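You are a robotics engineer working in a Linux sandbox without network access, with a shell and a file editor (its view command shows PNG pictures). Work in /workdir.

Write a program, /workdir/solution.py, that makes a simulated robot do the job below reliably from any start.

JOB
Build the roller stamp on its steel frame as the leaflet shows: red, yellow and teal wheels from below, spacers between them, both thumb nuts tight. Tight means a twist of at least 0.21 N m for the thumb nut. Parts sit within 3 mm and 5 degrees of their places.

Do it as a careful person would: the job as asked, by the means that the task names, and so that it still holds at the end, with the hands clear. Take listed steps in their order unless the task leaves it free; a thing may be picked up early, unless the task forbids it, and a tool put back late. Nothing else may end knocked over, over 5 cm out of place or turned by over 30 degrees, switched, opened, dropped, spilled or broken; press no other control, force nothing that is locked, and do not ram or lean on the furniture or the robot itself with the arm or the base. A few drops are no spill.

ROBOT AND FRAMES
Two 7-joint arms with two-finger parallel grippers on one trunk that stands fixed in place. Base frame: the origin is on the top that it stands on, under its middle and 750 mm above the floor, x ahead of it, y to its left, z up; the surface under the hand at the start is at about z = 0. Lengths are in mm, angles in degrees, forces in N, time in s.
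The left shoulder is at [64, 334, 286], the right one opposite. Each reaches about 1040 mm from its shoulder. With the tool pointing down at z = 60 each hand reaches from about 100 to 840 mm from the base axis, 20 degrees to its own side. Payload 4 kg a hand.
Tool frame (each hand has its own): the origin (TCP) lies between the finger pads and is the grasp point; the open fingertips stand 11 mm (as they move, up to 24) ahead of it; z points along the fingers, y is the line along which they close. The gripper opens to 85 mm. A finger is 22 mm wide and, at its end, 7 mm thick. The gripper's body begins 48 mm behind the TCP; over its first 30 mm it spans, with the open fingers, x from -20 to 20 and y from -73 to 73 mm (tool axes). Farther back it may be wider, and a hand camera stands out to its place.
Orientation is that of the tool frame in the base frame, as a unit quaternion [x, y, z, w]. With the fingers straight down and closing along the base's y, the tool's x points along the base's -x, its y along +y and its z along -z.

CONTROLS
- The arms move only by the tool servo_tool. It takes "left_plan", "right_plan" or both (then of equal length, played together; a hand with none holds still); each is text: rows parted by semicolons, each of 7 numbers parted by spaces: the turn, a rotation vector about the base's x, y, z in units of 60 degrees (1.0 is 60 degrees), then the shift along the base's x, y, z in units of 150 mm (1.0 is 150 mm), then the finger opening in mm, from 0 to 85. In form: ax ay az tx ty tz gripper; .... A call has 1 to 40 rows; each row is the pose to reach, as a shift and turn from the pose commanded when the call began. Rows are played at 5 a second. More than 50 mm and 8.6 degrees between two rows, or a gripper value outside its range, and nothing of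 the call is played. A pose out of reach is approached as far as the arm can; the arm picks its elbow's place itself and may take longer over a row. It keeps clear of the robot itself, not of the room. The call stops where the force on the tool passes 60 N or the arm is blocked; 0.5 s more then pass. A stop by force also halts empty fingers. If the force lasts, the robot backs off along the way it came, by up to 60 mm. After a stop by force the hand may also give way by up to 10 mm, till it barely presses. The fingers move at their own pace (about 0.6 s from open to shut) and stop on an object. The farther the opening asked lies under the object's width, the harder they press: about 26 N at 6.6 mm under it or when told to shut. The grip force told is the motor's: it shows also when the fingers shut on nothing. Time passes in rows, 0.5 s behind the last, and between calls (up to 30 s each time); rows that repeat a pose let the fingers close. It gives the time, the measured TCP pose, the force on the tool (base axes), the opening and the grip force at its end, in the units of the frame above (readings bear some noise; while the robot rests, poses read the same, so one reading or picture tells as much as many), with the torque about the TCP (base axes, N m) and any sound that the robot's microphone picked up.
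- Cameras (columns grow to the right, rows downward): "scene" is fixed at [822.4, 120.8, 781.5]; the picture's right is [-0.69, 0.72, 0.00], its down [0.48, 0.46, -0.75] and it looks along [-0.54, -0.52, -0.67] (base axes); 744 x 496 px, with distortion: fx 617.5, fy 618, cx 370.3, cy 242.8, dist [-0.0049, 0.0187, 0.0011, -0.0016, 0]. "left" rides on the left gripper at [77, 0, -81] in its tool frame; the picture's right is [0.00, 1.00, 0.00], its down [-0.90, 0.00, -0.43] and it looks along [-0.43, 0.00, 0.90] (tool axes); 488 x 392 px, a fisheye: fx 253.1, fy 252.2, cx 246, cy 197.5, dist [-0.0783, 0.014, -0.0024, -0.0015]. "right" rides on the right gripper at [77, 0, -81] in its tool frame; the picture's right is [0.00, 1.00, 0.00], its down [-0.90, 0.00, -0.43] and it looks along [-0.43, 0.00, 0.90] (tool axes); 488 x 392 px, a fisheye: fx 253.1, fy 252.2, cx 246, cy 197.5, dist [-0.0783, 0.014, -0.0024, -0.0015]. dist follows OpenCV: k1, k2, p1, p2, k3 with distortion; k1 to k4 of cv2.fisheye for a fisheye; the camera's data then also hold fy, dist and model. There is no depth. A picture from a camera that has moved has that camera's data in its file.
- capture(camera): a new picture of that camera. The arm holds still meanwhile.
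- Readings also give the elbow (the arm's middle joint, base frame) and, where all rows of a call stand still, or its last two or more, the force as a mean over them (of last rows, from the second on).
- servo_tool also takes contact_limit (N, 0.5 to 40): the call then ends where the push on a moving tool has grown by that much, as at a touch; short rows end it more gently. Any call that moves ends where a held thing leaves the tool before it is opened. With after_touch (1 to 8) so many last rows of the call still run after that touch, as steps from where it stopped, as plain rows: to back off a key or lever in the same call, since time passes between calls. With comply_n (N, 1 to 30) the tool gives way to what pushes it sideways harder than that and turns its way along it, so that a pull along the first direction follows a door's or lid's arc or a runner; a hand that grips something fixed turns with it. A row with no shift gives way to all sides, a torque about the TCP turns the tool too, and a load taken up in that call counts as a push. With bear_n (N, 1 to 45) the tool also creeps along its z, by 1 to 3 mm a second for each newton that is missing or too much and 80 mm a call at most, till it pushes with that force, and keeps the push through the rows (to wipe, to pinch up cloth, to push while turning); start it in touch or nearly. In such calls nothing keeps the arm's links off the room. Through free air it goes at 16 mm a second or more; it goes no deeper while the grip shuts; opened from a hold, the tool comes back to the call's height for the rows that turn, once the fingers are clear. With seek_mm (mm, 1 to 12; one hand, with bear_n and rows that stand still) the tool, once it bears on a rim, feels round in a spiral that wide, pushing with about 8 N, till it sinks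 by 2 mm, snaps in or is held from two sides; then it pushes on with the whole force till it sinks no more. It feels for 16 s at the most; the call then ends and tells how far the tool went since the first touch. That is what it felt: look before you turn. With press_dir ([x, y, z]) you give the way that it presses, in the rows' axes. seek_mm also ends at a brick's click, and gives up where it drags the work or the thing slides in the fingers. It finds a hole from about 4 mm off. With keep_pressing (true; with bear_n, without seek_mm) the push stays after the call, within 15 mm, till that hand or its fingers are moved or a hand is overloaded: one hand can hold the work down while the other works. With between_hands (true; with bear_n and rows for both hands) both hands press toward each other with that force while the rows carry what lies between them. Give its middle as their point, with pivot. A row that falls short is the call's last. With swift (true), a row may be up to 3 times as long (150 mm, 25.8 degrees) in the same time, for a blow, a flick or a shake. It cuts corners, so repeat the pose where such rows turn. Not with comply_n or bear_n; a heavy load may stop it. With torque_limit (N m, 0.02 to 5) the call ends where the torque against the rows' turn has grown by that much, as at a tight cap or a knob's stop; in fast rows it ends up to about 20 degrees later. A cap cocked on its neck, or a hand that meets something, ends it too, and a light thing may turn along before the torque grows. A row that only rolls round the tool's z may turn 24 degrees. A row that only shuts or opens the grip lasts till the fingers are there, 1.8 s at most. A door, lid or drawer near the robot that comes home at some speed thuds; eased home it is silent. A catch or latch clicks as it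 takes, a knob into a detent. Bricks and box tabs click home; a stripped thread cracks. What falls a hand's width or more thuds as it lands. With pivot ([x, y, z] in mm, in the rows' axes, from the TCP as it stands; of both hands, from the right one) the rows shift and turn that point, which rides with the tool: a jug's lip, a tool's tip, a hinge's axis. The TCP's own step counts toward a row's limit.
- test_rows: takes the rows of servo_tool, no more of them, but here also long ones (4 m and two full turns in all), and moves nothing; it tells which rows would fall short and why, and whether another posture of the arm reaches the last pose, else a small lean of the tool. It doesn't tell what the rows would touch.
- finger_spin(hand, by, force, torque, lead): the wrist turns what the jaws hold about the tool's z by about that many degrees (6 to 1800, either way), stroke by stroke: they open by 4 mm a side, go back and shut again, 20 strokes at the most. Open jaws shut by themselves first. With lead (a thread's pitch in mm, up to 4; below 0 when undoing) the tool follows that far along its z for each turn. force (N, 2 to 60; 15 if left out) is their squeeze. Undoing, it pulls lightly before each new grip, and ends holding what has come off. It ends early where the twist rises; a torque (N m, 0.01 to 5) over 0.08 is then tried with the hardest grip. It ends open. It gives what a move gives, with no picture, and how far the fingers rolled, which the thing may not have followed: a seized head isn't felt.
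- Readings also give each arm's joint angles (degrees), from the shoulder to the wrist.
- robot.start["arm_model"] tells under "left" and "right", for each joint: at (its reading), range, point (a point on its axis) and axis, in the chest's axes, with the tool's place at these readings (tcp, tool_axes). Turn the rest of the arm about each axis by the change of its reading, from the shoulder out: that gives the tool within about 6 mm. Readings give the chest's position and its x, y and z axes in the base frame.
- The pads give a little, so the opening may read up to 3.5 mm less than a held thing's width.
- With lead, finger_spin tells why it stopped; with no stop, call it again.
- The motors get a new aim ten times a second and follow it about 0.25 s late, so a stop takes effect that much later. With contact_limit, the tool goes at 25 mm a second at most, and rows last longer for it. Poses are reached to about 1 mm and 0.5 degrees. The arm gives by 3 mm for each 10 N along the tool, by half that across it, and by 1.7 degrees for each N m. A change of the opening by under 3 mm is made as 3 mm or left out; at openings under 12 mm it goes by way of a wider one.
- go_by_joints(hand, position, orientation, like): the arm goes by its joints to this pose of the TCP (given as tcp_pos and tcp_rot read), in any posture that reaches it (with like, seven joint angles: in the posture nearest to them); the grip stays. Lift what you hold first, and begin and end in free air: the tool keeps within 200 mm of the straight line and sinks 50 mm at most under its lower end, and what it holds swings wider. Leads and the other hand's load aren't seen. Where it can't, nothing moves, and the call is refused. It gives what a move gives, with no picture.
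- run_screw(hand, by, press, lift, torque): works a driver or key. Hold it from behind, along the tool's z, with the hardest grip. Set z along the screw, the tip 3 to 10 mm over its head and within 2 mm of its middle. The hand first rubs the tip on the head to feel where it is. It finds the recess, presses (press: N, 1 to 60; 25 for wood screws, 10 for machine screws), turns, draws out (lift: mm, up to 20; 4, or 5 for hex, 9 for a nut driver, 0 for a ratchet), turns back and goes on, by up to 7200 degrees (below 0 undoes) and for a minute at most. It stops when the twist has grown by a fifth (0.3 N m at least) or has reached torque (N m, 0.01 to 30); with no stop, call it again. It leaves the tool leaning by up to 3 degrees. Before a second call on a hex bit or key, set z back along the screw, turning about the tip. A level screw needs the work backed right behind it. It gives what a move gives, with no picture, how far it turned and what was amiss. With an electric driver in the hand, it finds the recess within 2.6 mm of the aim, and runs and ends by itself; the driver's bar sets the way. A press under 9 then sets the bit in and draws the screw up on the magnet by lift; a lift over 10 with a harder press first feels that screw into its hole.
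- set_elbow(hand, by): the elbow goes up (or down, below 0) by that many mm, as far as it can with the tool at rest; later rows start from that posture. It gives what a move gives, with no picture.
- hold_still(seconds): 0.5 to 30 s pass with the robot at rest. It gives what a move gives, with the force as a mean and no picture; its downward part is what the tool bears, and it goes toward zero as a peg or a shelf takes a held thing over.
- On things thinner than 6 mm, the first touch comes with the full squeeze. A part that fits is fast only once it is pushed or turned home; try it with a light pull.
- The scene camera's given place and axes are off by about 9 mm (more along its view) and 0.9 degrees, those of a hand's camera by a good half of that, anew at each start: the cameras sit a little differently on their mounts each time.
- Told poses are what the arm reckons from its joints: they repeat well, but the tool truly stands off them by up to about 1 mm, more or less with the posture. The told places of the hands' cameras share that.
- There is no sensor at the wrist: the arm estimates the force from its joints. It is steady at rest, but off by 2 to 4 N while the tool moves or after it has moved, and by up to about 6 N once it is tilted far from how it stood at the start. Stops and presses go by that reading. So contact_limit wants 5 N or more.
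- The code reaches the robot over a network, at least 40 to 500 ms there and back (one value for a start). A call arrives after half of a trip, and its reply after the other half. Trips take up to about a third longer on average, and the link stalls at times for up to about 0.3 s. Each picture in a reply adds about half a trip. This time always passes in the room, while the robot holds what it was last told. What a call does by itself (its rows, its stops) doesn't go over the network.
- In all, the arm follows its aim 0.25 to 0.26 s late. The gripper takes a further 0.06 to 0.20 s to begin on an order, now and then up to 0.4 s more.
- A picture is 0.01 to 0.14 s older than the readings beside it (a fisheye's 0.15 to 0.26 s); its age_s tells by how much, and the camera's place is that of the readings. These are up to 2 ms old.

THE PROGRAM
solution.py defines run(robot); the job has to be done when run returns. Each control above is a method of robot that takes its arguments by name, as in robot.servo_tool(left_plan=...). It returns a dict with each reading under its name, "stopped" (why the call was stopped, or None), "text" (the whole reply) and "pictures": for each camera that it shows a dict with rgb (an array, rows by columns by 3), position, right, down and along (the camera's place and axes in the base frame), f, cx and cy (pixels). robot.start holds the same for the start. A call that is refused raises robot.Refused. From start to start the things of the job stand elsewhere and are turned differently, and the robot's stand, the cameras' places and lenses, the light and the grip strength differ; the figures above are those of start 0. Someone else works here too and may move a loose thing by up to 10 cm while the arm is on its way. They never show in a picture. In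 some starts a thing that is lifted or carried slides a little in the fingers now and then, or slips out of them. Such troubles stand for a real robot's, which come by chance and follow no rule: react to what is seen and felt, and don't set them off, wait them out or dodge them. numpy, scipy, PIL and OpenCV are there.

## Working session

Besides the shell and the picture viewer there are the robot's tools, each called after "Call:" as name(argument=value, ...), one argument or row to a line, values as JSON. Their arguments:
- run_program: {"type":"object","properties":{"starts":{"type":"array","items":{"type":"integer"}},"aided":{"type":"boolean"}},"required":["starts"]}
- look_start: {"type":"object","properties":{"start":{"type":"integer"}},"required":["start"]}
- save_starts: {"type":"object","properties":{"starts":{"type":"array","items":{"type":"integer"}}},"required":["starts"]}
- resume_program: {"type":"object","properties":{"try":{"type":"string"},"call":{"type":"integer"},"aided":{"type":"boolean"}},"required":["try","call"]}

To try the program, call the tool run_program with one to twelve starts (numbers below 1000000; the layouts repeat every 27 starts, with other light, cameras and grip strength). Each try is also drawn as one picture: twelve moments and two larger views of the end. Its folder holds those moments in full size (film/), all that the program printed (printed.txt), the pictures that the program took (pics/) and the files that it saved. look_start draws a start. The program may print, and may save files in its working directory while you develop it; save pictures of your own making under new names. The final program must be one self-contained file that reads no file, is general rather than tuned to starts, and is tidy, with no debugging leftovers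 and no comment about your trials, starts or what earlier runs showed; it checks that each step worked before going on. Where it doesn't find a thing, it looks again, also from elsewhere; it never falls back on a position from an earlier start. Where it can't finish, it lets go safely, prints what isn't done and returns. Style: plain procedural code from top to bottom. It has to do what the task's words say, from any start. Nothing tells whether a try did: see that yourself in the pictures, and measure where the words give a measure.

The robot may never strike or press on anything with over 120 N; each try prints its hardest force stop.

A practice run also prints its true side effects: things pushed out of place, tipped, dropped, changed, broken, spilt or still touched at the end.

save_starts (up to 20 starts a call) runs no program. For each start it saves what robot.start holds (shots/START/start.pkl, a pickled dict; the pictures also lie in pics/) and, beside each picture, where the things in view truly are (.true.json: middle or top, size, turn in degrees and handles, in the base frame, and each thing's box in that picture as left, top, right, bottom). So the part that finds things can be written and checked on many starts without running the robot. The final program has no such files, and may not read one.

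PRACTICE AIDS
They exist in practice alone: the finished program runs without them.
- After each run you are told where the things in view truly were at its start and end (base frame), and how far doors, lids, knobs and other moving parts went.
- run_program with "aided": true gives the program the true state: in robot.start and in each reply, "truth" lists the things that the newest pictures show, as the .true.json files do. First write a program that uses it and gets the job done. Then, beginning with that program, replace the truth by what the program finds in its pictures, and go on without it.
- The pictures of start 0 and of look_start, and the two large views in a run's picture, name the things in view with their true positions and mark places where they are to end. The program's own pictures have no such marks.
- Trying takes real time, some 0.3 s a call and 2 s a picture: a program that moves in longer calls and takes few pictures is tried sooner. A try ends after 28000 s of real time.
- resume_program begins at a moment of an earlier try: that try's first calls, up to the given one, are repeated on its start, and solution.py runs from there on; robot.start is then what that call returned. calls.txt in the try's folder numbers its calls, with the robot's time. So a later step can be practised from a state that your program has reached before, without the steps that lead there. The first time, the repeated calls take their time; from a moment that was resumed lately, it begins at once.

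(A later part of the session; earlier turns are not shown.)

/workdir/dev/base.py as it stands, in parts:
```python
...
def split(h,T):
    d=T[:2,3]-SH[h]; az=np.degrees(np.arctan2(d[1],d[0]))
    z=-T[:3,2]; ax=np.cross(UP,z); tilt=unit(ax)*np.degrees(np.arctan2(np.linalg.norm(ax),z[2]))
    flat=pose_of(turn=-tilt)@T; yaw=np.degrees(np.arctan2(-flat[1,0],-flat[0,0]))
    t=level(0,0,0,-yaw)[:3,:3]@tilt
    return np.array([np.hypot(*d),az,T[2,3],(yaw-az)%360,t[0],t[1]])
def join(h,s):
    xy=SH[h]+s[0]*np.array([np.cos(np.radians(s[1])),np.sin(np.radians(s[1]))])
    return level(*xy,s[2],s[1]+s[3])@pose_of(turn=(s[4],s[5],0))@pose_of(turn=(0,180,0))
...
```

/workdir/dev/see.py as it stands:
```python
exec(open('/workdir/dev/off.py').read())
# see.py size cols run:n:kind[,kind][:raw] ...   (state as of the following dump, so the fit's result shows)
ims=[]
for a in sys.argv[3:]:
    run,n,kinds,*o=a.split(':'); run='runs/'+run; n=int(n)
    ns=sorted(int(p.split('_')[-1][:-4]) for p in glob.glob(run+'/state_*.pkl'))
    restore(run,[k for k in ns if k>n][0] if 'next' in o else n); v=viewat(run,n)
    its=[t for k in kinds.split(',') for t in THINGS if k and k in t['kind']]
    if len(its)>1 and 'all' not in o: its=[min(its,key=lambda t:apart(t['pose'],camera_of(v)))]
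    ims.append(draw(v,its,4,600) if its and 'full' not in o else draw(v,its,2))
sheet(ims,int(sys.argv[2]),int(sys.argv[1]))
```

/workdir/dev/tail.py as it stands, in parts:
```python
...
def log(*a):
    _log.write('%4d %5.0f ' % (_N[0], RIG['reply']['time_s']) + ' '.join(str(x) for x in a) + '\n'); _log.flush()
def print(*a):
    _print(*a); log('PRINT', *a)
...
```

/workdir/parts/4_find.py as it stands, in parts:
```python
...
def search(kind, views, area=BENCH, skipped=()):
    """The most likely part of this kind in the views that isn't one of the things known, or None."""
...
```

Call:
run_program(
  starts=[28,30,31,32,33,34,36,37,40,41,42,44],
  aided=true,
)

```text
start 28: the program ran to its end; ended at 690 s after 382 calls; force stops 0; side effects: none; picture: runs/025_start28/film.png
truly, at the start (base frame, mm): roller frame middle [207.0, -381.0, 39.0], turned 96.0 degrees; red pattern wheel middle [222.0, -547.0, 14.0], turned -8.0 degrees; yellow pattern wheel middle [108.0, -639.0, 14.0], turned 47.0 degrees; teal pattern wheel middle [194.0, -658.0, 14.0], turned -3.0 degrees; spacer middle [260.0, -704.0, 13.0], turned -42.0 degrees; spacer middle [290.0, -635.0, 13.0], turned -103.0 degrees; ink roller middle [305.0, -569.0, 35.0], turned -103.0 degrees; roller handle middle [187.0, -134.0, 35.0], turned -97.0 degrees; cheek plate middle [121.0, -86.0, 20.0], turned 87.0 degrees; thumb nut middle [289.0, -119.0, 15.0], turned -105.0 degrees; thumb nut middle [290.0, -54.0, 15.0], turned -93.0 degrees; leaflet middle [-87.0, -656.0, 133.0], turned 85.0 degrees; blue pattern wheel middle [130.0, -542.0, 14.0], turned -3.0 degrees; wheel board middle [205.0, -610.0, 4.0], turned 77.0 degrees; handle board middle [201.0, -90.0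, 9.0], turned 87.0 degrees
truly, at the end (base frame, mm): roller frame middle [324.0, -345.0, 39.0], turned 90.0 degrees; red pattern wheel middle [323.0, -399.0, 11.0], turned 84.0 degrees; yellow pattern wheel middle [324.0, -399.0, 32.0], turned 2.0 degrees; teal pattern wheel middle [324.0, -399.0, 53.0], turned 87.0 degrees; spacer middle [324.0, -399.0, 42.0], turned -164.0 degrees; spacer middle [324.0, -399.0, 21.0], turned 89.0 degrees; ink roller middle [323.0, -358.0, 32.0], turned -31.0 degrees; roller handle middle [324.0, -265.0, 32.0], turned 90.0 degrees; cheek plate middle [324.0, -346.0, 62.0], turned 90.0 degrees; thumb nut middle [324.0, -287.0, 80.0], turned -47.0 degrees; thumb nut middle [324.0, -399.0, 80.0], turned -48.0 degrees; wheel board middle [205.0, -610.0, 4.0], turned 77.0 degrees; blue pattern wheel middle [130.0, -542.0, 14.0], turned -3.0 degrees; leaflet middle [-87.0, -656.0, 133.0], turned 85.0 degrees; napkin middle [159.0, 188.0, 20.0], its own corners [[187.0, 268.0, 0.0], [286.0, 162.0, 0.0], [122.0, 57.0, 0.0], [19.0, 144.0, 0.0]], 36% lying open
Trying again: a part slipped out of the fingers
The roller stamp is built and both thumb nuts are tight.

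start 30: the program ran to its end; ended at 580 s after 377 calls; force stops 0; side effects: none; picture: runs/025_start30/film.png
truly, at the start (base frame, mm): roller frame middle [223.0, -334.0, 39.0], turned 114.0 degrees; red pattern wheel middle [216.0, -521.0, 14.0], turned -9.0 degrees; yellow pattern wheel middle [127.0, -627.0, 14.0], turned -3.0 degrees; teal pattern wheel middle [227.0, -640.0, 14.0], turned 11.0 degrees; spacer middle [316.0, -630.0, 13.0], turned -84.0 degrees; spacer middle [309.0, -568.0, 13.0], turned -84.0 degrees; ink roller middle [303.0, -501.0, 35.0], turned -84.0 degrees; roller handle middle [241.0, -163.0, 35.0], turned 78.0 degrees; cheek plate middle [149.0, -107.0, 20.0], turned 87.0 degrees; thumb nut middle [315.0, -154.0, 15.0], turned -93.0 degrees; thumb nut middle [318.0, -75.0, 15.0], turned -93.0 degrees; wheel board middle [221.0, -571.0, 4.0], turned 96.0 degrees; handle board middle [229.0, -110.0, 9.0], turned 87.0 degrees; blue pattern wheel middle [129.0, -530.0, 14.0], turned 16.0 degrees; leaflet middle [-142.0, -627.0, 133.0], turned 80.0 degrees
truly, at the end (base frame, mm): roller frame middle [324.0, -343.0, 39.0], turned 91.0 degrees; red pattern wheel middle [326.0, -397.0, 11.0], turned -131.0 degrees; yellow pattern wheel middle [325.0, -397.0, 32.0], turned -72.0 degrees; teal pattern wheel middle [326.0, -397.0, 53.0], turned 41.0 degrees; ink roller middle [325.0, -357.0, 32.0], turned -113.0 degrees; roller handle middle [323.0, -263.0, 32.0], turned 91.0 degrees; cheek plate middle [325.0, -343.0, 62.0], turned 91.0 degrees; thumb nut middle [323.0, -285.0, 80.0], turned 68.0 degrees; thumb nut middle [325.0, -397.0, 80.0], turned 148.0 degrees; wheel board middle [221.0, -571.0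, 4.0], turned 96.0 degrees; blue pattern wheel middle [129.0, -530.0, 14.0], turned 16.0 degrees; napkin middle [159.0, 188.0, 20.0], its own corners [[187.0, 268.0, 0.0], [286.0, 162.0, 0.0], [122.0, 57.0, 0.0], [19.0, 144.0, 0.0]], 36% lying open; leaflet middle [-142.0, -627.0, 133.0], turned 80.0 degrees
Trying again: the red wheel is not where it was
Trying again: the thumb nut is not where it was
The roller stamp is built and both thumb nuts are tight.

start 31: the program ran to its end; ended at 529 s after 367 calls; force stops 0; side effects: none; picture: runs/025_start31/film.png
truly, at the start (base frame, mm): roller frame middle [160.0, -346.0, 39.0], turned 87.0 degrees; red pattern wheel middle [229.0, -588.0, 14.0], turned 1.0 degrees; yellow pattern wheel middle [164.0, -690.0, 14.0], turned 123.0 degrees; teal pattern wheel middle [257.0, -684.0, 14.0], turned 26.0 degrees; spacer middle [338.0, -661.0, 13.0], turned 75.0 degrees; spacer middle [329.0, -618.0, 13.0], turned -74.0 degrees; ink roller middle [317.0, -563.0, 35.0], turned 141.0 degrees; roller handle middle [260.0, -118.0, 35.0], turned 74.0 degrees; cheek plate middle [179.0, -94.0, 20.0], turned 74.0 degrees; thumb nut middle [329.0, -179.0, 15.0], turned -106.0 degrees; thumb nut middle [351.0, -102.0, 15.0], turned -106.0 degrees; wheel board middle [243.0, -636.0, 4.0], turned 106.0 degrees; blue pattern wheel middle [144.0, -613.0, 14.0], turned 26.0 degrees; handle board middle [255.0, -116.0, 9.0], turned 74.0 degrees; leaflet middle [-127.0, -693.0, 133.0], turned 98.0 degrees
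truly, at the end (base frame, mm): roller frame middle [325.0, -374.0, 39.0], turned 90.0 degrees; red pattern wheel middle [325.0, -428.0, 11.0], turned -118.0 degrees; yellow pattern wheel middle [325.0, -428.0, 32.0], turned 63.0 degrees; teal pattern wheel middle [325.0, -427.0, 53.0], turned 105.0 degrees; spacer middle [325.0, -428.0, 42.0], turned 89.0 degrees; ink roller middle [325.0, -387.0, 32.0], turned 111.0 degrees; roller handle middle [326.0, -293.0, 32.0], turned 90.0 degrees; cheek plate middle [326.0, -374.0, 66.0], turned 90.0 degrees; thumb nut middle [325.0, -316.0, 80.0], turned -29.0 degrees; thumb nut middle [325.0, -428.0, 80.0], turned -112.0 degrees; wheel board middle [243.0, -636.0, 4.0], turned 106.0 degrees; blue pattern wheel middle [144.0, -613.0, 14.0], turned 26.0 degrees; round printing block middle [160.0, 430.0, 23.0], turned -90.0 degrees; green fabric ink bottle middle [92.0, 425.0, 31.0], turned 80.0 degrees; napkin middle [159.0, 188.0, 20.0], its own corners [[187.0, 268.0, 0.0], [286.0, 162.0, 0.0], [122.0, 57.0, 0.0], [19.0, 144.0, 0.0]], 36% lying open; leaflet middle [-127.0, -693.0, 133.0], turned 98.0 degrees
Trying again: no hand can take the cheek plate
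The roller stamp is built and both thumb nuts are tight.

start 32: the program ran to its end; ended at 701 s after 470 calls; force stops 0; side effects: none; picture: runs/025_start32/film.png
truly, at the start (base frame, mm): roller frame middle [180.0, -341.0, 39.0], turned 59.0 degrees; red pattern wheel middle [258.0, -515.0, 14.0], turned 157.0 degrees; yellow pattern wheel middle [156.0, -602.0, 14.0], turned 57.0 degrees; teal pattern wheel middle [244.0, -606.0, 14.0], turned 7.0 degrees; spacer middle [331.0, -629.0, 13.0], turned -93.0 degrees; spacer middle [347.0, -573.0, 13.0], turned -157.0 degrees; ink roller middle [342.0, -524.0, 35.0], turned 170.0 degrees; roller handle middle [337.0, -209.0, 27.0], turned -1.0 degrees; cheek plate middle [185.0, -77.0, 20.0], turned 92.0 degrees; thumb nut middle [354.0, -112.0, 15.0], turned -88.0 degrees; thumb nut middle [362.0, -25.0, 15.0], turned -84.0 degrees; leaflet middle [-70.0, -671.0, 133.0], turned 83.0 degrees; wheel board middle [246.0, -556.0, 4.0], turned 87.0 degrees; blue pattern wheel middle [161.0, -502.0, 14.0], turned 7.0 degrees; handle board middle [265.0, -75.0, 9.0], turned 92.0 degrees
truly, at the end (base frame, mm): roller frame middle [325.0, -344.0, 39.0], turned 91.0 degrees; red pattern wheel middle [326.0, -398.0, 11.0], turned -114.0 degrees; yellow pattern wheel middle [326.0, -398.0, 32.0], turned -2.0 degrees; teal pattern wheel middle [326.0, -398.0, 53.0], turned -37.0 degrees; spacer middle [326.0, -398.0, 42.0], turned -32.0 degrees; spacer middle [326.0, -398.0, 21.0], turned -158.0 degrees; ink roller middle [325.0, -358.0, 32.0], turned 52.0 degrees; roller handle middle [324.0, -264.0, 32.0], turned 91.0 degrees; cheek plate middle [326.0, -345.0, 62.0], turned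 91.0 degrees; thumb nut middle [325.0, -286.0, 80.0], turned -104.0 degrees; thumb nut middle [326.0, -398.0, 80.0], turned -112.0 degrees; wheel board middle [246.0, -556.0, 4.0], turned 87.0 degrees; blue pattern wheel middle [161.0, -502.0, 14.0], turned 7.0 degrees; leaflet middle [-70.0, -671.0, 133.0], turned 83.0 degrees; napkin middle [159.0, 188.0, 20.0], its own corners [[187.0, 268.0, 0.0], [286.0, 162.0, 0.0], [122.0, 57.0, 0.0], [19.0, 144.0, 0.0]], 36% lying open
The roller stamp is built and both thumb nuts are tight.

start 33: the program ran to its end; ended at 658 s after 389 calls; force stops 0; side effects: none; picture: runs/025_start33/film.png
truly, at the start (base frame, mm): roller frame middle [181.0, -350.0, 39.0], turned 70.0 degrees; red pattern wheel middle [246.0, -533.0, 14.0], turned 0.0 degrees; yellow pattern wheel middle [186.0, -652.0, 14.0], turned 75.0 degrees; teal pattern wheel middle [271.0, -630.0, 14.0], turned 25.0 degrees; spacer middle [361.0, -625.0, 13.0], turned -75.0 degrees; spacer middle [331.0, -574.0, 13.0], turned -102.0 degrees; ink roller middle [328.0, -499.0, 35.0], turned -75.0 degrees; roller handle middle [253.0, -212.0, 27.0], turned -6.0 degrees; cheek plate middle [159.0, -76.0, 20.0], turned 88.0 degrees; thumb nut middle [309.0, -111.0, 15.0], turned -91.0 degrees; thumb nut middle [328.0, -41.0, 15.0], turned -92.0 degrees; blue pattern wheel middle [161.0, -555.0, 14.0], turned 25.0 degrees; wheel board middle [258.0, -581.0, 4.0], turned 105.0 degrees; leaflet middle [-154.0, -609.0, 133.0], turned 88.0 degrees; handle board middle [239.0, -78.0, 9.0], turned 88.0 degrees
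truly, at the end (base frame, mm): roller frame middle [325.0, -345.0, 39.0], turned 90.0 degrees; red pattern wheel middle [325.0, -400.0, 11.0], turned -75.0 degrees; yellow pattern wheel middle [325.0, -399.0, 32.0], turned -1.0 degrees; teal pattern wheel middle [325.0, -399.0, 53.0], turned 100.0 degrees; spacer middle [325.0, -399.0, 42.0], turned -18.0 degrees; spacer middle [325.0, -399.0, 21.0], turned 82.0 degrees; ink roller middle [325.0, -359.0, 32.0], turned -16.0 degrees; roller handle middle [324.0, -265.0, 32.0], turned 91.0 degrees; cheek plate middle [325.0, -346.0, 62.0], turned 91.0 degrees; thumb nut middle [324.0, -287.0, 80.0], turned -112.0 degrees; thumb nut middle [325.0, -399.0, 80.0], turned -120.0 degrees; ink dauber middle [367.0, 430.0, 26.0], turned -90.0 degrees; square printing block middle [300.0, 425.0, 23.0], turned -86.0 degrees; violet fabric ink bottle middle [230.0, 428.0, 31.0], turned 80.0 degrees; wheel board middle [258.0, -581.0, 4.0], turned 105.0 degrees; blue pattern wheel middle [161.0, -555.0, 14.0], turned 25.0 degrees
The roller stamp is built and both thumb nuts are tight.

start 34: the program ran to its end; ended at 638 s after 431 calls; force stops 0; side effects: none; picture: runs/025_start34/film.png
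truly, at the start (base frame, mm): roller frame middle [177.0, -355.0, 39.0], turned 109.0 degrees; red pattern wheel middle [220.0, -510.0, 14.0], turned -15.0 degrees; yellow pattern wheel middle [119.0, -622.0, 14.0], turned -162.0 degrees; teal pattern wheel middle [208.0, -605.0, 14.0], turned 159.0 degrees; spacer middle [309.0, -627.0, 13.0], turned -90.0 degrees; spacer middle [308.0, -565.0, 13.0], turned -90.0 degrees; ink roller middle [308.0, -497.0, 35.0], turned -90.0 degrees; roller handle middle [361.0, -200.0, 27.0], turned -97.0 degrees; cheek plate middle [142.0, -90.0, 20.0], turned 84.0 degrees; thumb nut middle [305.0, -137.0, 15.0], turned 4.0 degrees; thumb nut middle [313.0, -67.0, 15.0], turned -96.0 degrees; wheel board middle [220.0, -560.0, 4.0], turned 90.0 degrees; blue pattern wheel middle [132.0, -510.0, 14.0], turned 10.0 degrees; leaflet middle [-119.0, -580.0, 133.0], turned 87.0 degrees; handle board middle [222.0, -98.0, 9.0], turned 84.0 degrees
truly, at the end (base frame, mm): roller frame middle [324.0, -345.0, 39.0], turned 90.0 degrees; red pattern wheel middle [324.0, -398.0, 11.0], turned 30.0 degrees; yellow pattern wheel middle [324.0, -399.0, 32.0], turned -67.0 degrees; teal pattern wheel middle [324.0, -399.0, 53.0], turned -125.0 degrees; ink roller middle [324.0, -359.0, 32.0], turned 152.0 degrees; roller handle middle [324.0, -264.0, 32.0], turned 90.0 degrees; cheek plate middle [323.0, -345.0, 62.0], turned 90.0 degrees; thumb nut middle [324.0, -287.0, 80.0], turned -149.0 degrees; thumb nut middle [324.0, -399.0, 80.0], turned 129.0 degrees; wheel board middle [220.0, -560.0, 4.0], turned 90.0 degrees; blue pattern wheel middle [132.0, -510.0, 14.0], turned 10.0 degrees; napkin middle [159.0, 188.0, 20.0], its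 own corners [[187.0, 268.0, 0.0], [286.0, 162.0, 0.0], [122.0, 57.0, 0.0], [19.0, 144.0, 0.0]], 36% lying open; leaflet middle [-119.0, -580.0, 133.0], turned 87.0 degrees
Trying again: a part slipped out of the fingers
The roller stamp is built and both thumb nuts are tight.

start 36: the program ran to its end; ended at 575 s after 353 calls; force stops 0; side effects: none; picture: runs/025_start36/film.png
truly, at the start (base frame, mm): roller frame middle [179.0, -354.0, 39.0], turned 107.0 degrees; red pattern wheel middle [255.0, -575.0, 14.0], turned -38.0 degrees; yellow pattern wheel middle [134.0, -632.0, 14.0], turned 37.0 degrees; teal pattern wheel middle [215.0, -667.0, 14.0], turned -13.0 degrees; spacer middle [289.0, -718.0, 13.0], turned -113.0 degrees; spacer middle [313.0, -661.0, 13.0], turned -113.0 degrees; ink roller middle [340.0, -598.0, 35.0], turned -113.0 degrees; roller handle middle [261.0, -156.0, 35.0], turned -87.0 degrees; cheek plate middle [182.0, -88.0, 20.0], turned 79.0 degrees; thumb nut middle [339.0, -160.0, 15.0], turned -101.0 degrees; thumb nut middle [368.0, -94.0, 15.0], turned -19.0 degrees; wheel board middle [235.0, -621.0, 4.0], turned 67.0 degrees; blue pattern wheel middle [174.0, -540.0, 14.0], turned -13.0 degrees; leaflet middle [-68.0, -624.0, 133.0], turned 88.0 degrees; handle board middle [260.0, -103.0, 9.0], turned 79.0 degrees
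truly, at the end (base frame, mm): roller frame middle [342.0, -352.0, 39.0], turned 93.0 degrees; red pattern wheel middle [345.0, -406.0, 11.0], turned 58.0 degrees; yellow pattern wheel middle [345.0, -406.0, 32.0], turned 118.0 degrees; teal pattern wheel middle [346.0, -406.0, 53.0], turned 50.0 degrees; spacer middle [345.0, -406.0, 42.0], turned -32.0 degrees; spacer middle [345.0, -406.0, 21.0], turned -79.0 degrees; ink roller middle [343.0, -366.0, 32.0], turned -80.0 degrees; roller handle middle [338.0, -272.0, 32.0], turned 93.0 degrees; cheek plate middle [343.0, -353.0, 62.0], turned 93.0 degrees; thumb nut middle [339.0, -294.0, 80.0], turned 25.0 degrees; thumb nut middle [345.0, -406.0, 80.0], turned 8.0 degrees; wheel board middle [235.0, -621.0, 4.0], turned 67.0 degrees; blue pattern wheel middle [174.0, -540.0, 14.0], turned -13.0 degrees; leaflet middle [-68.0, -624.0, 133.0], turned 88.0 degrees; napkin middle [159.0, 188.0, 20.0], its own corners [[187.0, 268.0, 0.0], [286.0, 162.0, 0.0], [122.0, 57.0, 0.0], [19.0, 144.0, 0.0]], 36% lying open
The roller stamp is built and both thumb nuts are tight.

start 37: the program ran to its end; ended at 675 s after 427 calls; force stops 0; side effects: none; picture: runs/025_start37/film.png
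truly, at the start (base frame, mm): roller frame middle [216.0, -358.0, 39.0], turned 79.0 degrees; red pattern wheel middle [292.0, -513.0, 14.0], turned -48.0 degrees; yellow pattern wheel middle [190.0, -620.0, 14.0], turned 62.0 degrees; teal pattern wheel middle [278.0, -617.0, 14.0], turned 12.0 degrees; spacer middle [366.0, -631.0, 13.0], turned -88.0 degrees; spacer middle [364.0, -569.0, 13.0], turned -88.0 degrees; ink roller middle [361.0, -501.0, 35.0], turned -88.0 degrees; roller handle middle [235.0, -174.0, 35.0], turned 91.0 degrees; cheek plate middle [174.0, -120.0, 20.0], turned 90.0 degrees; thumb nut middle [361.0, -172.0, 15.0], turned -115.0 degrees; thumb nut middle [349.0, -95.0, 15.0], turned -162.0 degrees; wheel board middle [276.0, -567.0, 4.0], turned 92.0 degrees; blue pattern wheel middle [186.0, -520.0, 14.0], turned 12.0 degrees; handle board middle [254.0, -121.0, 9.0], turned 90.0 degrees
truly, at the end (base frame, mm): roller frame middle [330.0, -356.0, 39.0], turned 94.0 degrees; red pattern wheel middle [335.0, -410.0, 11.0], turned -30.0 degrees; yellow pattern wheel middle [334.0, -410.0, 32.0], turned 156.0 degrees; teal pattern wheel middle [334.0, -410.0, 53.0], turned -89.0 degrees; ink roller middle [331.0, -370.0, 32.0], turned 81.0 degrees; roller handle middle [325.0, -276.0, 32.0], turned 92.0 degrees; cheek plate middle [330.0, -357.0, 62.0], turned 94.0 degrees; thumb nut middle [326.0, -298.0, 80.0], turned 160.0 degrees; thumb nut middle [334.0, -410.0, 80.0], turned -159.0 degrees; ink dauber middle [367.0, 430.0, 26.0], turned -90.0 degrees; square printing block middle [300.0, 425.0, 23.0], turned -86.0 degrees; violet fabric ink bottle middle [230.0, 428.0, 31.0], turned 80.0 degrees; wheel board middle [276.0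, -567.0, 4.0], turned 92.0 degrees; blue pattern wheel middle [186.0, -520.0, 14.0], turned 12.0 degrees; round printing block middle [160.0, 430.0, 23.0], turned -90.0 degrees; leaflet middle [-66.0, -680.0, 133.0], turned 108.0 degrees
The roller stamp is built and both thumb nuts are tight.

start 40: the program ran to its end; ended at 558 s after 378 calls; force stops 0; side effects: none; picture: runs/025_start40/film.png
truly, at the start (base frame, mm): roller frame middle [197.0, -385.0, 39.0], turned 112.0 degrees; red pattern wheel middle [187.0, -549.0, 14.0], turned -11.0 degrees; yellow pattern wheel middle [105.0, -654.0, 14.0], turned 64.0 degrees; teal pattern wheel middle [193.0, -649.0, 14.0], turned 14.0 degrees; spacer middle [282.0, -661.0, 13.0], turned -86.0 degrees; spacer middle [288.0, -616.0, 13.0], turned -76.0 degrees; ink roller middle [274.0, -532.0, 35.0], turned -86.0 degrees; roller handle middle [94.0, -40.0, 27.0], turned 89.0 degrees; cheek plate middle [182.0, -138.0, 20.0], turned 99.0 degrees; thumb nut middle [354.0, -152.0, 15.0], turned -81.0 degrees; thumb nut middle [342.0, -73.0, 15.0], turned -81.0 degrees; wheel board middle [190.0, -599.0, 4.0], turned 94.0 degrees; blue pattern wheel middle [99.0, -554.0, 14.0], turned 14.0 degrees; leaflet middle [-178.0, -592.0, 133.0], turned 89.0 degrees; handle board middle [261.0, -126.0, 9.0], turned 99.0 degrees
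truly, at the end (base frame, mm): roller frame middle [328.0, -343.0, 39.0], turned 91.0 degrees; red pattern wheel middle [329.0, -398.0, 11.0], turned 37.0 degrees; yellow pattern wheel middle [330.0, -397.0, 32.0], turned 5.0 degrees; teal pattern wheel middle [329.0, -398.0, 53.0], turned 91.0 degrees; roller handle middle [327.0, -262.0, 32.0], turned 91.0 degrees; cheek plate middle [328.0, -343.0, 62.0], turned 91.0 degrees; thumb nut middle [327.0, -285.0, 80.0], turned -97.0 degrees; thumb nut middle [329.0, -397.0, 80.0], turned 84.0 degrees; ink dauber middle [367.0, 430.0, 26.0], turned -90.0 degrees; square printing block middle [300.0, 425.0, 23.0], turned -86.0 degrees; violet fabric ink bottle middle [230.0, 428.0, 31.0], turned 80.0 degrees; wheel board middle [190.0, -599.0, 4.0], turned 94.0 degrees; round printing block middle [160.0, 430.0, 23.0], turned -90.0 degrees; blue pattern wheel middle [99.0, -554.0, 14.0], turned 14.0 degrees; green fabric ink bottle middle [92.0, 425.0, 31.0], turned 80.0 degrees; napkin middle [159.0, 188.0, 20.0], its own corners [[187.0, 268.0, 0.0], [286.0, 162.0, 0.0], [122.0, 57.0, 0.0], [19.0, 144.0, 0.0]], 36% lying open
The roller stamp is built and both thumb nuts are tight.

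start 41: the program ran to its end; ended at 560 s after 400 calls; force stops 0; side effects: none; picture: runs/025_start41/film.png
truly, at the start (base frame, mm): roller frame middle [229.0, -320.0, 39.0], turned -33.0 degrees; red pattern wheel middle [229.0, -539.0, 14.0], turned -24.0 degrees; yellow pattern wheel middle [126.0, -623.0, 14.0], turned 51.0 degrees; teal pattern wheel middle [213.0, -637.0, 14.0], turned 1.0 degrees; spacer middle [297.0, -669.0, 13.0], turned -99.0 degrees; spacer middle [307.0, -608.0, 13.0], turned -99.0 degrees; ink roller middle [318.0, -541.0, 35.0], turned -99.0 degrees; roller handle middle [210.0, -159.0, 35.0], turned 57.0 degrees; cheek plate middle [119.0, -78.0, 20.0], turned 91.0 degrees; thumb nut middle [288.0, -115.0, 15.0], turned -89.0 degrees; thumb nut middle [287.0, -35.0, 15.0], turned -89.0 degrees; wheel board middle [221.0, -588.0, 4.0], turned 81.0 degrees; blue pattern wheel middle [142.0, -524.0, 14.0], turned 1.0 degrees; leaflet middle [-122.0, -673.0, 133.0], turned 80.0 degrees; handle board middle [199.0, -77.0, 9.0], turned 91.0 degrees; napkin middle [159.0, 188.0, 20.0], its own corners [[187.0, 268.0, 0.0], [286.0, 162.0, 0.0], [122.0, 57.0, 0.0], [19.0, 144.0, 0.0]], 36% lying open
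truly, at the end (base frame, mm): roller frame middle [330.0, -342.0, 39.0], turned 87.0 degrees; red pattern wheel middle [328.0, -395.0, 11.0], turned 80.0 degrees; yellow pattern wheel middle [328.0, -396.0, 32.0], turned 122.0 degrees; teal pattern wheel middle [328.0, -396.0, 53.0], turned 58.0 degrees; ink roller middle [330.0, -355.0, 32.0], turned 139.0 degrees; roller handle middle [334.0, -261.0, 32.0], turned 87.0 degrees; cheek plate middle [330.0, -341.0, 62.0], turned 87.0 degrees; thumb nut middle [333.0, -284.0, 80.0], turned -99.0 degrees; thumb nut middle [328.0, -396.0, 80.0], turned -54.0 degrees; wheel board middle [221.0, -588.0, 4.0], turned 81.0 degrees; blue pattern wheel middle [142.0, -524.0, 14.0], turned 1.0 degrees; napkin middle [159.0, 188.0, 20.0], its own corners [[187.0, 268.0, 0.0], [286.0, 162.0, 0.0], [122.0, 57.0, 0.0], [19.0, 144.0, 0.0]], 36% lying open; leaflet middle [-122.0, -673.0, 133.0], turned 80.0 degrees
Trying again: the cheek plate is not to be seen on its post
The roller stamp is built and both thumb nuts are tight.

start 42: the program ran to its end; ended at 817 s after 440 calls; force stops 0; side effects: none; picture: runs/025_start42/film.png
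truly, at the start (base frame, mm): roller frame middle [173.0, -344.0, 39.0], turned 71.0 degrees; red pattern wheel middle [203.0, -609.0, 14.0], turned -8.0 degrees; yellow pattern wheel middle [127.0, -718.0, 14.0], turned 67.0 degrees; teal pattern wheel middle [214.0, -708.0, 14.0], turned 17.0 degrees; spacer middle [311.0, -694.0, 13.0], turned 179.0 degrees; spacer middle [297.0, -655.0, 13.0], turned -83.0 degrees; ink roller middle [303.0, -594.0, 35.0], turned -173.0 degrees; roller handle middle [311.0, -245.0, 14.0], turned -15.0 degrees; cheek plate middle [177.0, -95.0, 20.0], turned 92.0 degrees; thumb nut middle [347.0, -129.0, 15.0], turned -88.0 degrees; thumb nut middle [344.0, -49.0, 15.0], turned -88.0 degrees; blue pattern wheel middle [115.0, -619.0, 14.0], turned 17.0 degrees; wheel board middle [208.0, -659.0, 4.0], turned 97.0 degrees; leaflet middle [-102.0, -607.0, 133.0], turned 91.0 degrees; handle board middle [257.0, -92.0, 9.0], turned 92.0 degrees
truly, at the end (base frame, mm): roller frame middle [327.0, -346.0, 39.0], turned 91.0 degrees; red pattern wheel middle [329.0, -400.0, 11.0], turned -79.0 degrees; yellow pattern wheel middle [329.0, -400.0, 32.0], turned 57.0 degrees; teal pattern wheel middle [329.0, -400.0, 53.0], turned -72.0 degrees; ink roller middle [328.0, -359.0, 32.0], turned -112.0 degrees; roller handle middle [325.0, -266.0, 32.0], turned 91.0 degrees; cheek plate middle [327.0, -346.0, 62.0], turned 91.0 degrees; thumb nut middle [326.0, -288.0, 80.0], turned -113.0 degrees; thumb nut middle [329.0, -400.0, 80.0], turned 55.0 degrees; wheel board middle [208.0, -659.0, 4.0], turned 97.0 degrees; blue pattern wheel middle [115.0, -619.0, 14.0], turned 17.0 degrees; napkin middle [159.0, 188.0, 20.0], its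 own corners [[187.0, 268.0, 0.0], [286.0, 162.0, 0.0], [122.0, 57.0, 0.0], [19.0, 144.0, 0.0]], 36% lying open; leaflet middle [-102.0, -607.0, 133.0], turned 91.0 degrees
Trying again: a part slipped out of the fingers
The roller stamp is built and both thumb nuts are tight.

start 44: the program ran to its end; ended at 525 s after 375 calls; force stops 0; side effects: none; picture: runs/025_start44/film.png
truly, at the start (base frame, mm): roller frame middle [156.0, -363.0, 39.0], turned 88.0 degrees; red pattern wheel middle [252.0, -519.0, 14.0], turned -13.0 degrees; yellow pattern wheel middle [147.0, -628.0, 14.0], turned -54.0 degrees; teal pattern wheel middle [255.0, -619.0, 14.0], turned 12.0 degrees; spacer middle [343.0, -635.0, 13.0], turned -88.0 degrees; spacer middle [342.0, -573.0, 13.0], turned -88.0 degrees; ink roller middle [358.0, -494.0, 35.0], turned 19.0 degrees; roller handle middle [165.0, -162.0, 35.0], turned -90.0 degrees; cheek plate middle [108.0, -132.0, 20.0], turned 90.0 degrees; thumb nut middle [276.0, -172.0, 15.0], turned -90.0 degrees; thumb nut middle [287.0, -85.0, 15.0], turned 167.0 degrees; wheel board middle [254.0, -569.0, 4.0], turned 92.0 degrees; blue pattern wheel middle [164.0, -521.0, 14.0], turned 12.0 degrees
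truly, at the end (base frame, mm): roller frame middle [324.0, -363.0, 39.0], turned 90.0 degrees; red pattern wheel middle [325.0, -417.0, 11.0], turned 77.0 degrees; yellow pattern wheel middle [324.0, -418.0, 32.0], turned 6.0 degrees; teal pattern wheel middle [325.0, -418.0, 53.0], turned -33.0 degrees; roller handle middle [323.0, -282.0, 32.0], turned 90.0 degrees; cheek plate middle [325.0, -364.0, 62.0], turned 91.0 degrees; thumb nut middle [324.0, -305.0, 80.0], turned 7.0 degrees; thumb nut middle [325.0, -417.0, 80.0], turned 138.0 degrees; ink dauber middle [367.0, 430.0, 26.0], turned -90.0 degrees; square printing block middle [300.0, 425.0, 23.0], turned -86.0 degrees; violet fabric ink bottle middle [230.0, 428.0, 31.0], turned 80.0 degrees; wheel board middle [254.0, -569.0, 4.0], turned 92.0 degrees; blue pattern wheel middle [164.0, -521.0, 14.0], turned 12.0 degrees; napkin middle [159.0, 188.0, 20.0], its own corners [[187.0, 268.0, 0.0], [286.0, 162.0, 0.0], [122.0, 57.0, 0.0], [19.0, 144.0, 0.0]], 36% lying open; leaflet middle [-109.0, -687.0, 133.0], turned 100.0 degrees
The roller stamp is built and both thumb nuts are tight.
```

```bash
cd /workdir; cat > dev/ev <<'E'
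#!/usr/bin/env python3
# dev/ev RUN... : one line of notable events per run
import sys,re,numpy as np
for run in sys.argv[1:]:
    out=[];cur=''
    for l in open('/workdir/runs/%s/log.txt'%run):
        w=l.split()
        if len(w)<3: continue
        n=w[0]
        if w[2]=='TAKE':
            cur=re.match(r'.*TAKE (.*) (left|right) cost (\S+)',l); c=float(cur.group(3)); cur=cur.group(1).split()[-1 if 'wheel' not in cur.group(1) else 0]+cur.group(2)[0].upper()
            if c>2.5: out.append('%s:%s cost%.1f'%(n,cur,c))
        elif w[2]=='PUT': out.append('%s:put %s'%(n,cur))
        elif w[2]=='grip':
            a=re.findall(r'\[([^\]]*)\]',l); s,t=[np.array(x.split(),float) for x in a[:2]]
            e=np.array(a[2].split(),float) if len(a)>2 else np.zeros(3)
            if w[3]!='True': out.append('%s:LOST %s'%(n,cur))
            elif np.linalg.norm(s)>1.6 or np.linalg.norm(t)>2: out.append('%s:slid %s %.1f/%.1f/%.0f°'%(n,cur,s[0],s[2],t[1]))
            if np.linalg.norm(e)>3 and w[3]=='True': out.append('%s:GRIPERR %s'%(n,e))
        elif w[2]=='thread' and w[3]=='False': out.append('%s:NOTHREAD %s'%(n,cur))
        elif w[2]=='took' and w[3]=='False': out.append('%s:replan %s'%(n,cur))
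        elif w[2] in('NOTICED','UNREACHABLE'): out.append('%s:%s'%(n,w[2]))
        elif w[2]=='SURVEY' and ('missing []' not in l or n!='22'): out.append('%s:SURVEY %s'%(n,re.search(r'\[[^\]]*\]',l).group(0)))
        elif w[2]=='follow' and 'ERR' in l and w[3]=='True':
            e=np.array(re.search(r'ERR \[([^\]]*)\]',l).group(1).split(),float)
            if np.linalg.norm(e)>3.2 and 'frame' not in l or np.linalg.norm(e)>5: out.append('%s:ERR %s %s'%(n,w[5],e))
        elif w[2]=='PRINT' and 'built' not in l: out.append('%s:!%s(%s)'%(n,' '.join(w[3:]).replace('Trying again: ',''),cur))
        elif 'hardest' in l and 'hardest' not in ' '.join(out): out.append('%s:%s'%(n,l[l.index('hardest'):].strip()))
        elif w[2]=='END': out.append(' '.join(w[3:]))
        elif 'Traceback' in l: out.append('CRASH')
    print(run.split('start')[1],'|','; '.join(out))
E
chmod +x dev/ev; dev/ev $(ls runs | grep ^025); dev/lg 025_start31 255 345 170
```

```text
28 | 41:put frameL; 255:slid handleR 1.5/0.0/-0°; 285:slid plateR 0.1/3.9/-4°; 313:!a part slipped out of the fingers(nutR); real 564 cpu 67
30 | 39:put frameL; 56:!the red wheel is not where it was(redR); 308:!the thumb nut is not where it was(nutR); real 552 cpu 83
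31 | 22:frameR cost4.2; 37:put frameR; 291:ERR cheek [-1.1  1.1  4.2]; 303:ERR cheek [-10.7  83.5 -63. ]; 303:replan plateR; 303:!no hand can take the cheek plate(plateR); 312:ERR cheek [-1.1  0.5 -3.6]; real 528 cpu 74
32 | 39:put handleL; 64:put frameL; 446:NOTHREAD nutR; real 652 cpu 81
33 | 39:put handleL; 61:put frameL; real 607 cpu 73
34 | 40:put handleR; 48:frameR cost4.0; 62:put frameR; 64:slid frameR 1.9/2.2/1°; 269:!a part slipped out of the fingers(handleR); 278:handleL cost4.6; 297:put handleL; real 616 cpu 88
36 | 22:frameL cost3.5; 41:put frameL; 281:slid plateR -0.1/3.7/-4°; real 544 cpu 67
37 | 40:put frameL; 341:put nutR; 343:slid nutR -10.4/13.1/-7°; 343:GRIPERR [-7.  -2.2 -7.3]; real 632 cpu 80
40 | 39:put frameL; 230:handleL cost3.6; 249:put handleL; real 544 cpu 72
41 | 41:put frameL; 43:slid frameL 1.7/2.9/4°; 43:GRIPERR [-3.2  0.  -1.5]; 60:replan redR; 123:ERR spacer [ 1.1  1.4 -2.8]; 336:!the cheek plate is not to be seen on its post(plateR); real 551 cpu 75
42 | 22:handleL cost4.6; 33:replan handleL; 33:handleL cost4.9; 51:put handleL; 77:put frameL; 256:!a part slipped out of the fingers(rollerR); 297:handleL cost4.9; 315:put handleL; 318:GRIPERR [0.2 4.  4.9]; real 682 cpu 93
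44 | 22:frameR cost4.2; 37:put frameR; 259:GRIPERR [ 0.  -0.3  3.9]; 261:GRIPERR [ 0.7 -0.4  2.9]; real 512 cpu 65
 258 374 . right {'cl': 12} [323.7, -318.7, 122.9] F [-0.2, -1.0, -2.7] w 28.0 touch 3
 259 378 thread True [325.5 -330.1 32.8] seat [325.1 -330.2 32.3]
 263 381 follow True 2 frame [324.7 -371.8 0. ] yaw 90.3 q 0.64 m 0.53 n 464 ERR [-0.3 0.2 0. ] dyaw 0.3
 263 381 follow True 2 handle [325. -330.1 33.1] yaw 90.3 q 0.70 m 0.58 n 306 ERR [-0.2 -0.1 1.1] dyaw 0.3
 263 381 ==== WORK add_part (('cheek plate', 0, 62.5, 78),)
 263 381 TAKE cheek plate right cost 0.63 grip 0.00 w 48 pick [63. 265. 55. -0. 10. 170.] place [-9. 268. 97. -0. 21. 81.] at [325. -372. 63.]
 268 388 follow True 1 cheek plate [178.2 -94. 20. ] yaw 73.9 q 0.86 m 0.78 n 182 ERR [-0.8 -0. 0. ] dyaw -0.1
 271 394 follow True 1 cheek plate [178.5 -94.3 20. ] yaw 74.0 q 0.73 m 0.67 n 153 ERR [-0.5 -0.3 0. ] dyaw -0.0
 276 401 took True 48.0 [-0.2 0.4 0. ]
 278 405 firm 0.25 m 0.66 / 0.62
 278 405 grip True [-0.1 -0. -0. ] [0. 0. 0.] ERR [0.3 0.3 -0. ] dyaw 0.2
 280 406 firm 0.30 m 0.61 / 0.62
 280 406 grip True [-0.1 -0.1 -0. ] [0. 0. -0.] ERR [0.4 0.5 0.4] dyaw -0.4
 280 406 follow True 2 frame [325.2 -371.7 -0. ] yaw 90.3 q 0.75 m 0.62 n 457 ERR [0.2 0.3 -0. ] dyaw 0.3
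 286 414 . right {'cl': 12} [325.0, -371.6, 77.7] F [0.4, -0.6, 0.3] w 48.0 touch 2
 287 416 thread True [325.5 -372.1 66.4] seat [325.2 -371.7 62.5]
 291 419 follow True 2 frame [324.7 -372. 0. ] yaw 90.4 q 0.49 m 0.44 n 177 ERR [-0.3 0. 0. ] dyaw 0.4
 291 419 follow True 2 cheek plate [324.9 -371.9 70.2] yaw 90.6 q 0.51 m 0.44 n 251 ERR [-1.1 1.1 4.2] dyaw 0.6 tilt 0/3
 291 419 TAKE cheek plate right cost 0.00 grip 0.00 w 48 pick [-9. 268. 105. -0. 23. 260.] place [-9. 268. 97. -0. 21. 261.] at [325. -372. 63.]
 298 431 follow True 1 cheek plate [325. -372.5 67. ] yaw 90.7 q 0.63 m 0.57 n 163 ERR [-1. 0.5 1. ] dyaw 0.7 tilt 0/3
 303 437 follow True 1 cheek plate [315.3 -289.5 3. ] yaw 89.8 q 0.70 m 0.70 n 46 ERR [-10.7 83.5 -63. ] dyaw -0.2 tilt 0/3
 303 437 took False 68.0 
 303 437 PRINT Trying again: no hand can take the cheek plate
 304 440 AROUND [325. -372. 95.]
 312 457 missing []
 312 457 slow work_at 10
 312 457 ==== WORK add_part (('thumb nut', 58.0, 80, 78),)
 312 457 TAKE thumb nut right cost 0.00 grip 0.00 w 29 pick [30. 309. 57. -0. 16. 285.] place [3. 265. 122. 0. 27. 183.] at [324. -314. 80.]
 317 463 follow True 1 thumb nut [328.1 -178.7 15. ] yaw 105.0 q 0.75 m 0.73 n 80 ERR [-0.9 0.3 0. ]
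 320 468 follow True 1 thumb nut [328.3 -178.6 15. ] yaw 105.0 q 0.61 m 0.59 n 82 ERR [-0.7 0.4 0. ]
 327 476 took True 28.8 [0.8 0. -0.2]
 329 479 firm 0.67 m 0.39 / 0.53
 329 479 grip True [-0.3 0.1 0. ] [0. 0. 0.] ERR [-0.3 0.1 -0.5]
 331 481 firm 0.51 m 0.48 / 0.53
 331 481 grip True [-0. 0.3 -0. ] [0. 0. 0.] ERR [-0.7 0.7 -0.2]
 331 481 follow True 2 frame [324.3 -372.7 0. ] yaw 90.1 q 0.52 m 0.43 n 947 ERR [-0.7 -0.7 0. ] dyaw 0.1
 334 485 . right {'cl': 5} [323.7, -314.1, 97.9] F [1.6, 0.8, -1.5] w 28.8 touch 5
 334 487 thread True [324.3 -314.5 79.7] seat [324.3 -314.7 80. ]
 338 490 follow True 2 frame [324.6 -372.9 0. ] yaw 90.1 q 0.46 m 0.38 n 1072 ERR [-0.4 -0.9 0. ] dyaw 0.1
 338 490 follow True 2 thumb nut [324.7 -314.6 80.4] yaw 90.1 q 0.65 m 0.59 n 162 ERR [-0.3 -0.6 0.4]
 338 490 ==== WORK add_part (('thumb nut', -54.0, 80, 78),)
 338 490 TAKE thumb nut right cost 0.00 grip 0.00 w 29 pick [38. 371. 57. -0. 24. 293.] place [-20. 282. 122. 0. 28. 250.] at [325. -427. 80.]
 343 496 follow True 1 thumb nut [350.4 -102.1 15. ] yaw 105.0 q 0.70 m 0.76 n 80 ERR [-0.6 -0.1 0. ]
```

```bash
cd /workdir; dev/lg 025_start30 50 60 150; dev/lg 025_start30 303 309 150; dev/lg 025_start37 325 350 150;  dev/lg 025_start41 325 345 150; dev/lg 025_start32 425 470 150; grep capture runs/025_start41/calls.txt | awk '$1>325 && $1<345{printf "%s ",$1}'; python3 dev/see.py 400 4 025_start31:291:plate:next 025_start31:298:plate:next 025_start31:303:plate:full 025_start31:312:plate:next 025_start30:56:red:full 025_start30:308:nut:full:all 025_start37:343:nut 025_start41:336:plate:full
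```

```text
 54 117 follow True 1 red wheel [216.7 -522. 14. ] yaw -165.0 q 0.66 m 0.60 n 173 ERR [0.7 -1. -0. ]
 56 121 follow False 1 red wheel [216.7 -522. 14. ] yaw -165.0 q 0.66 m 0.60 n 173 ERR [37.7 67. -0. ]
 56 121 PRINT Trying again: the red wheel is not where it was
 57 123 AROUND [219. -521. 47.]
 308 483 follow False 1 thumb nut [315.7 -155.2 15. ] yaw 105.0 q 0.86 m 0.76 n 571 ERR [0.7 -1.2 0. ]
 308 483 PRINT Trying again: the thumb nut is not where it was
 308 483 AROUND [316. -155. 118.]
 329 543 follow True 1 thumb nut [326. -305.9 81.4] yaw -179.6 tilt 0.3 q 0.58 m 0.57 n 76 LEANS ERR [1. -0.9 1.4]
 334 547 follow True 1 thumb nut [325.9 -305.9 81.4] yaw -179.6 tilt 0.3 q 0.56 m 0.55 n 76 LEANS ERR [0.9 -0.9 1.4]
 341 556 took True 30.0 [3.3 0.1 -3.4]
 341 556 PUT right [270. -112. 15.] -165
 343 558 firm 0.83 m 0.30 / 0.56
 343 558 grip True [-10.4 0. 13.1] [0. -6.8 -0. ] ERR [-7. -2.2 -7.3] tilt 7/4
 350 569 follow True 2 thumb nut [277.6 -110.7 15. ] yaw -165.0 q 0.56 m 0.51 n 160 ERR [-0.4 -0.7 0. ]
 350 569 TAKE thumb nut right cost 0.00 grip 0.00 w 29 pick [45. 309. 57. 0. 16. 90.] place [0. 265. 129. 8. 29. 173.] at [325. -307. 88.]
 326 472 firm 0.19 m 0.69 / 0.63
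 326 472 grip True [-0.1 -0. -0. ] [0. 0. -0.] ERR [1. 0.7 0.3] dyaw -0.5
 326 472 follow True 2 frame [330.3 -341.5 -0. ] yaw 87.3 q 0.68 m 0.58 n 267 ERR [1.3 0.5 -0. ] dyaw 0.3
 332 480 thread True [330.2 -341.3 62.4] seat [330.3 -341.5 62.5]
 336 483 follow False 2 frame [330.3 -341.5 -0. ] yaw 87.3 q 0.68 m 0.58 n 267 ERR [1.3 0.5 -0. ] dyaw 0.3
 336 483 PRINT Trying again: the cheek plate is not to be seen on its post
 336 483 AROUND [329. -341. 115.]
 343 494 missing []
 343 494 ==== WORK add_part (('thumb nut', 58.0, 80, 78),)
 343 494 TAKE thumb nut right cost 0.00 grip 0.00 w 29 pick [43. 315. 57. 0. 17. 283.] place [10. 277. 122. -0. 28. 267.] at [333. -284. 80.]
 428 645 . right {'cl': 5} [327.8, -399.4, 102.2] F [-1.7, 0.5, 1.6] w 27.7 touch 5
 430 648 . right {'cl': 5} [329.1, -398.8, 102.2] F [-1.4, 0.3, 2.1] w 27.7 touch 5
 434 653 . right {'cl': 5} [328.1, -397.5, 102.0] F [-1.2, 0.8, 1.9] w 27.7 touch 5
 437 657 . right {'cl': 5} [327.5, -397.5, 101.6] F [-1.0, 0.4, 1.4] w 27.7 touch 5
 439 660 . right {'cl': 5} [325.6, -399.3, 102.3] F [-0.5, 0.3, 2.1] w 27.7 touch 5
 443 665 . right {'cl': 5} [327.1, -400.5, 102.4] F [-0.6, 0.6, 1.5] w 27.7 touch 4
 446 668 . right {'cl': 5} [328.5, -400.3, 102.3] F [0.2, 0.0, 0.8] w 27.7 touch 5
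 446 670 thread False [327.7 -399.6 84.3] seat [326.8 -398.2 80. ]
 449 673 firm 0.49 m 0.55 / 0.44
 449 673 grip True [0.2 0.2 -0. ] [0. -0. -0.] ERR [-0.1 1.4 0.1] tilt 0/1
 451 675 firm 0.40 m 0.50 / 0.44
 451 675 grip True [-0.1 -0.1 -0. ] [-0. -0. -0.] ERR [-0.8 1. -0.9] tilt 0/1
 451 675 follow True 2 frame [326.1 -345. 0. ] yaw 91.1 q 0.60 m 0.50 n 574 ERR [0.1 -1. 0. ] dyaw 0.1
 456 681 . right {'cl': 5} [327.9, -399.2, 102.2] F [-0.2, 0.4, 0.2] w 27.7 touch 5
 458 684 . right {'cl': 5} [329.7, -399.6, 102.3] F [-0.8, 0.5, 2.0] w 27.7 touch 4
 461 688 . right {'cl': 5} [328.8, -397.9, 102.1] F [-0.8, 0.2, 1.9] w 27.7 touch 5
 465 694 thread True [326. -397.3 79.5] seat [327.2 -399. 80. ]
 469 697 follow True 2 frame [325.8 -345. 0. ] yaw 90.9 q 0.63 m 0.53 n 677 ERR [0.8 -1. 0. ] dyaw -0.1
 469 697 follow True 2 thumb nut [326.2 -399. 81.4] yaw 91.1 q 0.72 m 0.66 n 164 ERR [0.2 -1. 1.4]
 469 697 ==== WORK <lambda> ()
 469 697 PRINT The roller stamp is built and both thumb nuts are tight.
 470 701 END real 652 cpu 81
326 334 336 339 341 343 
```

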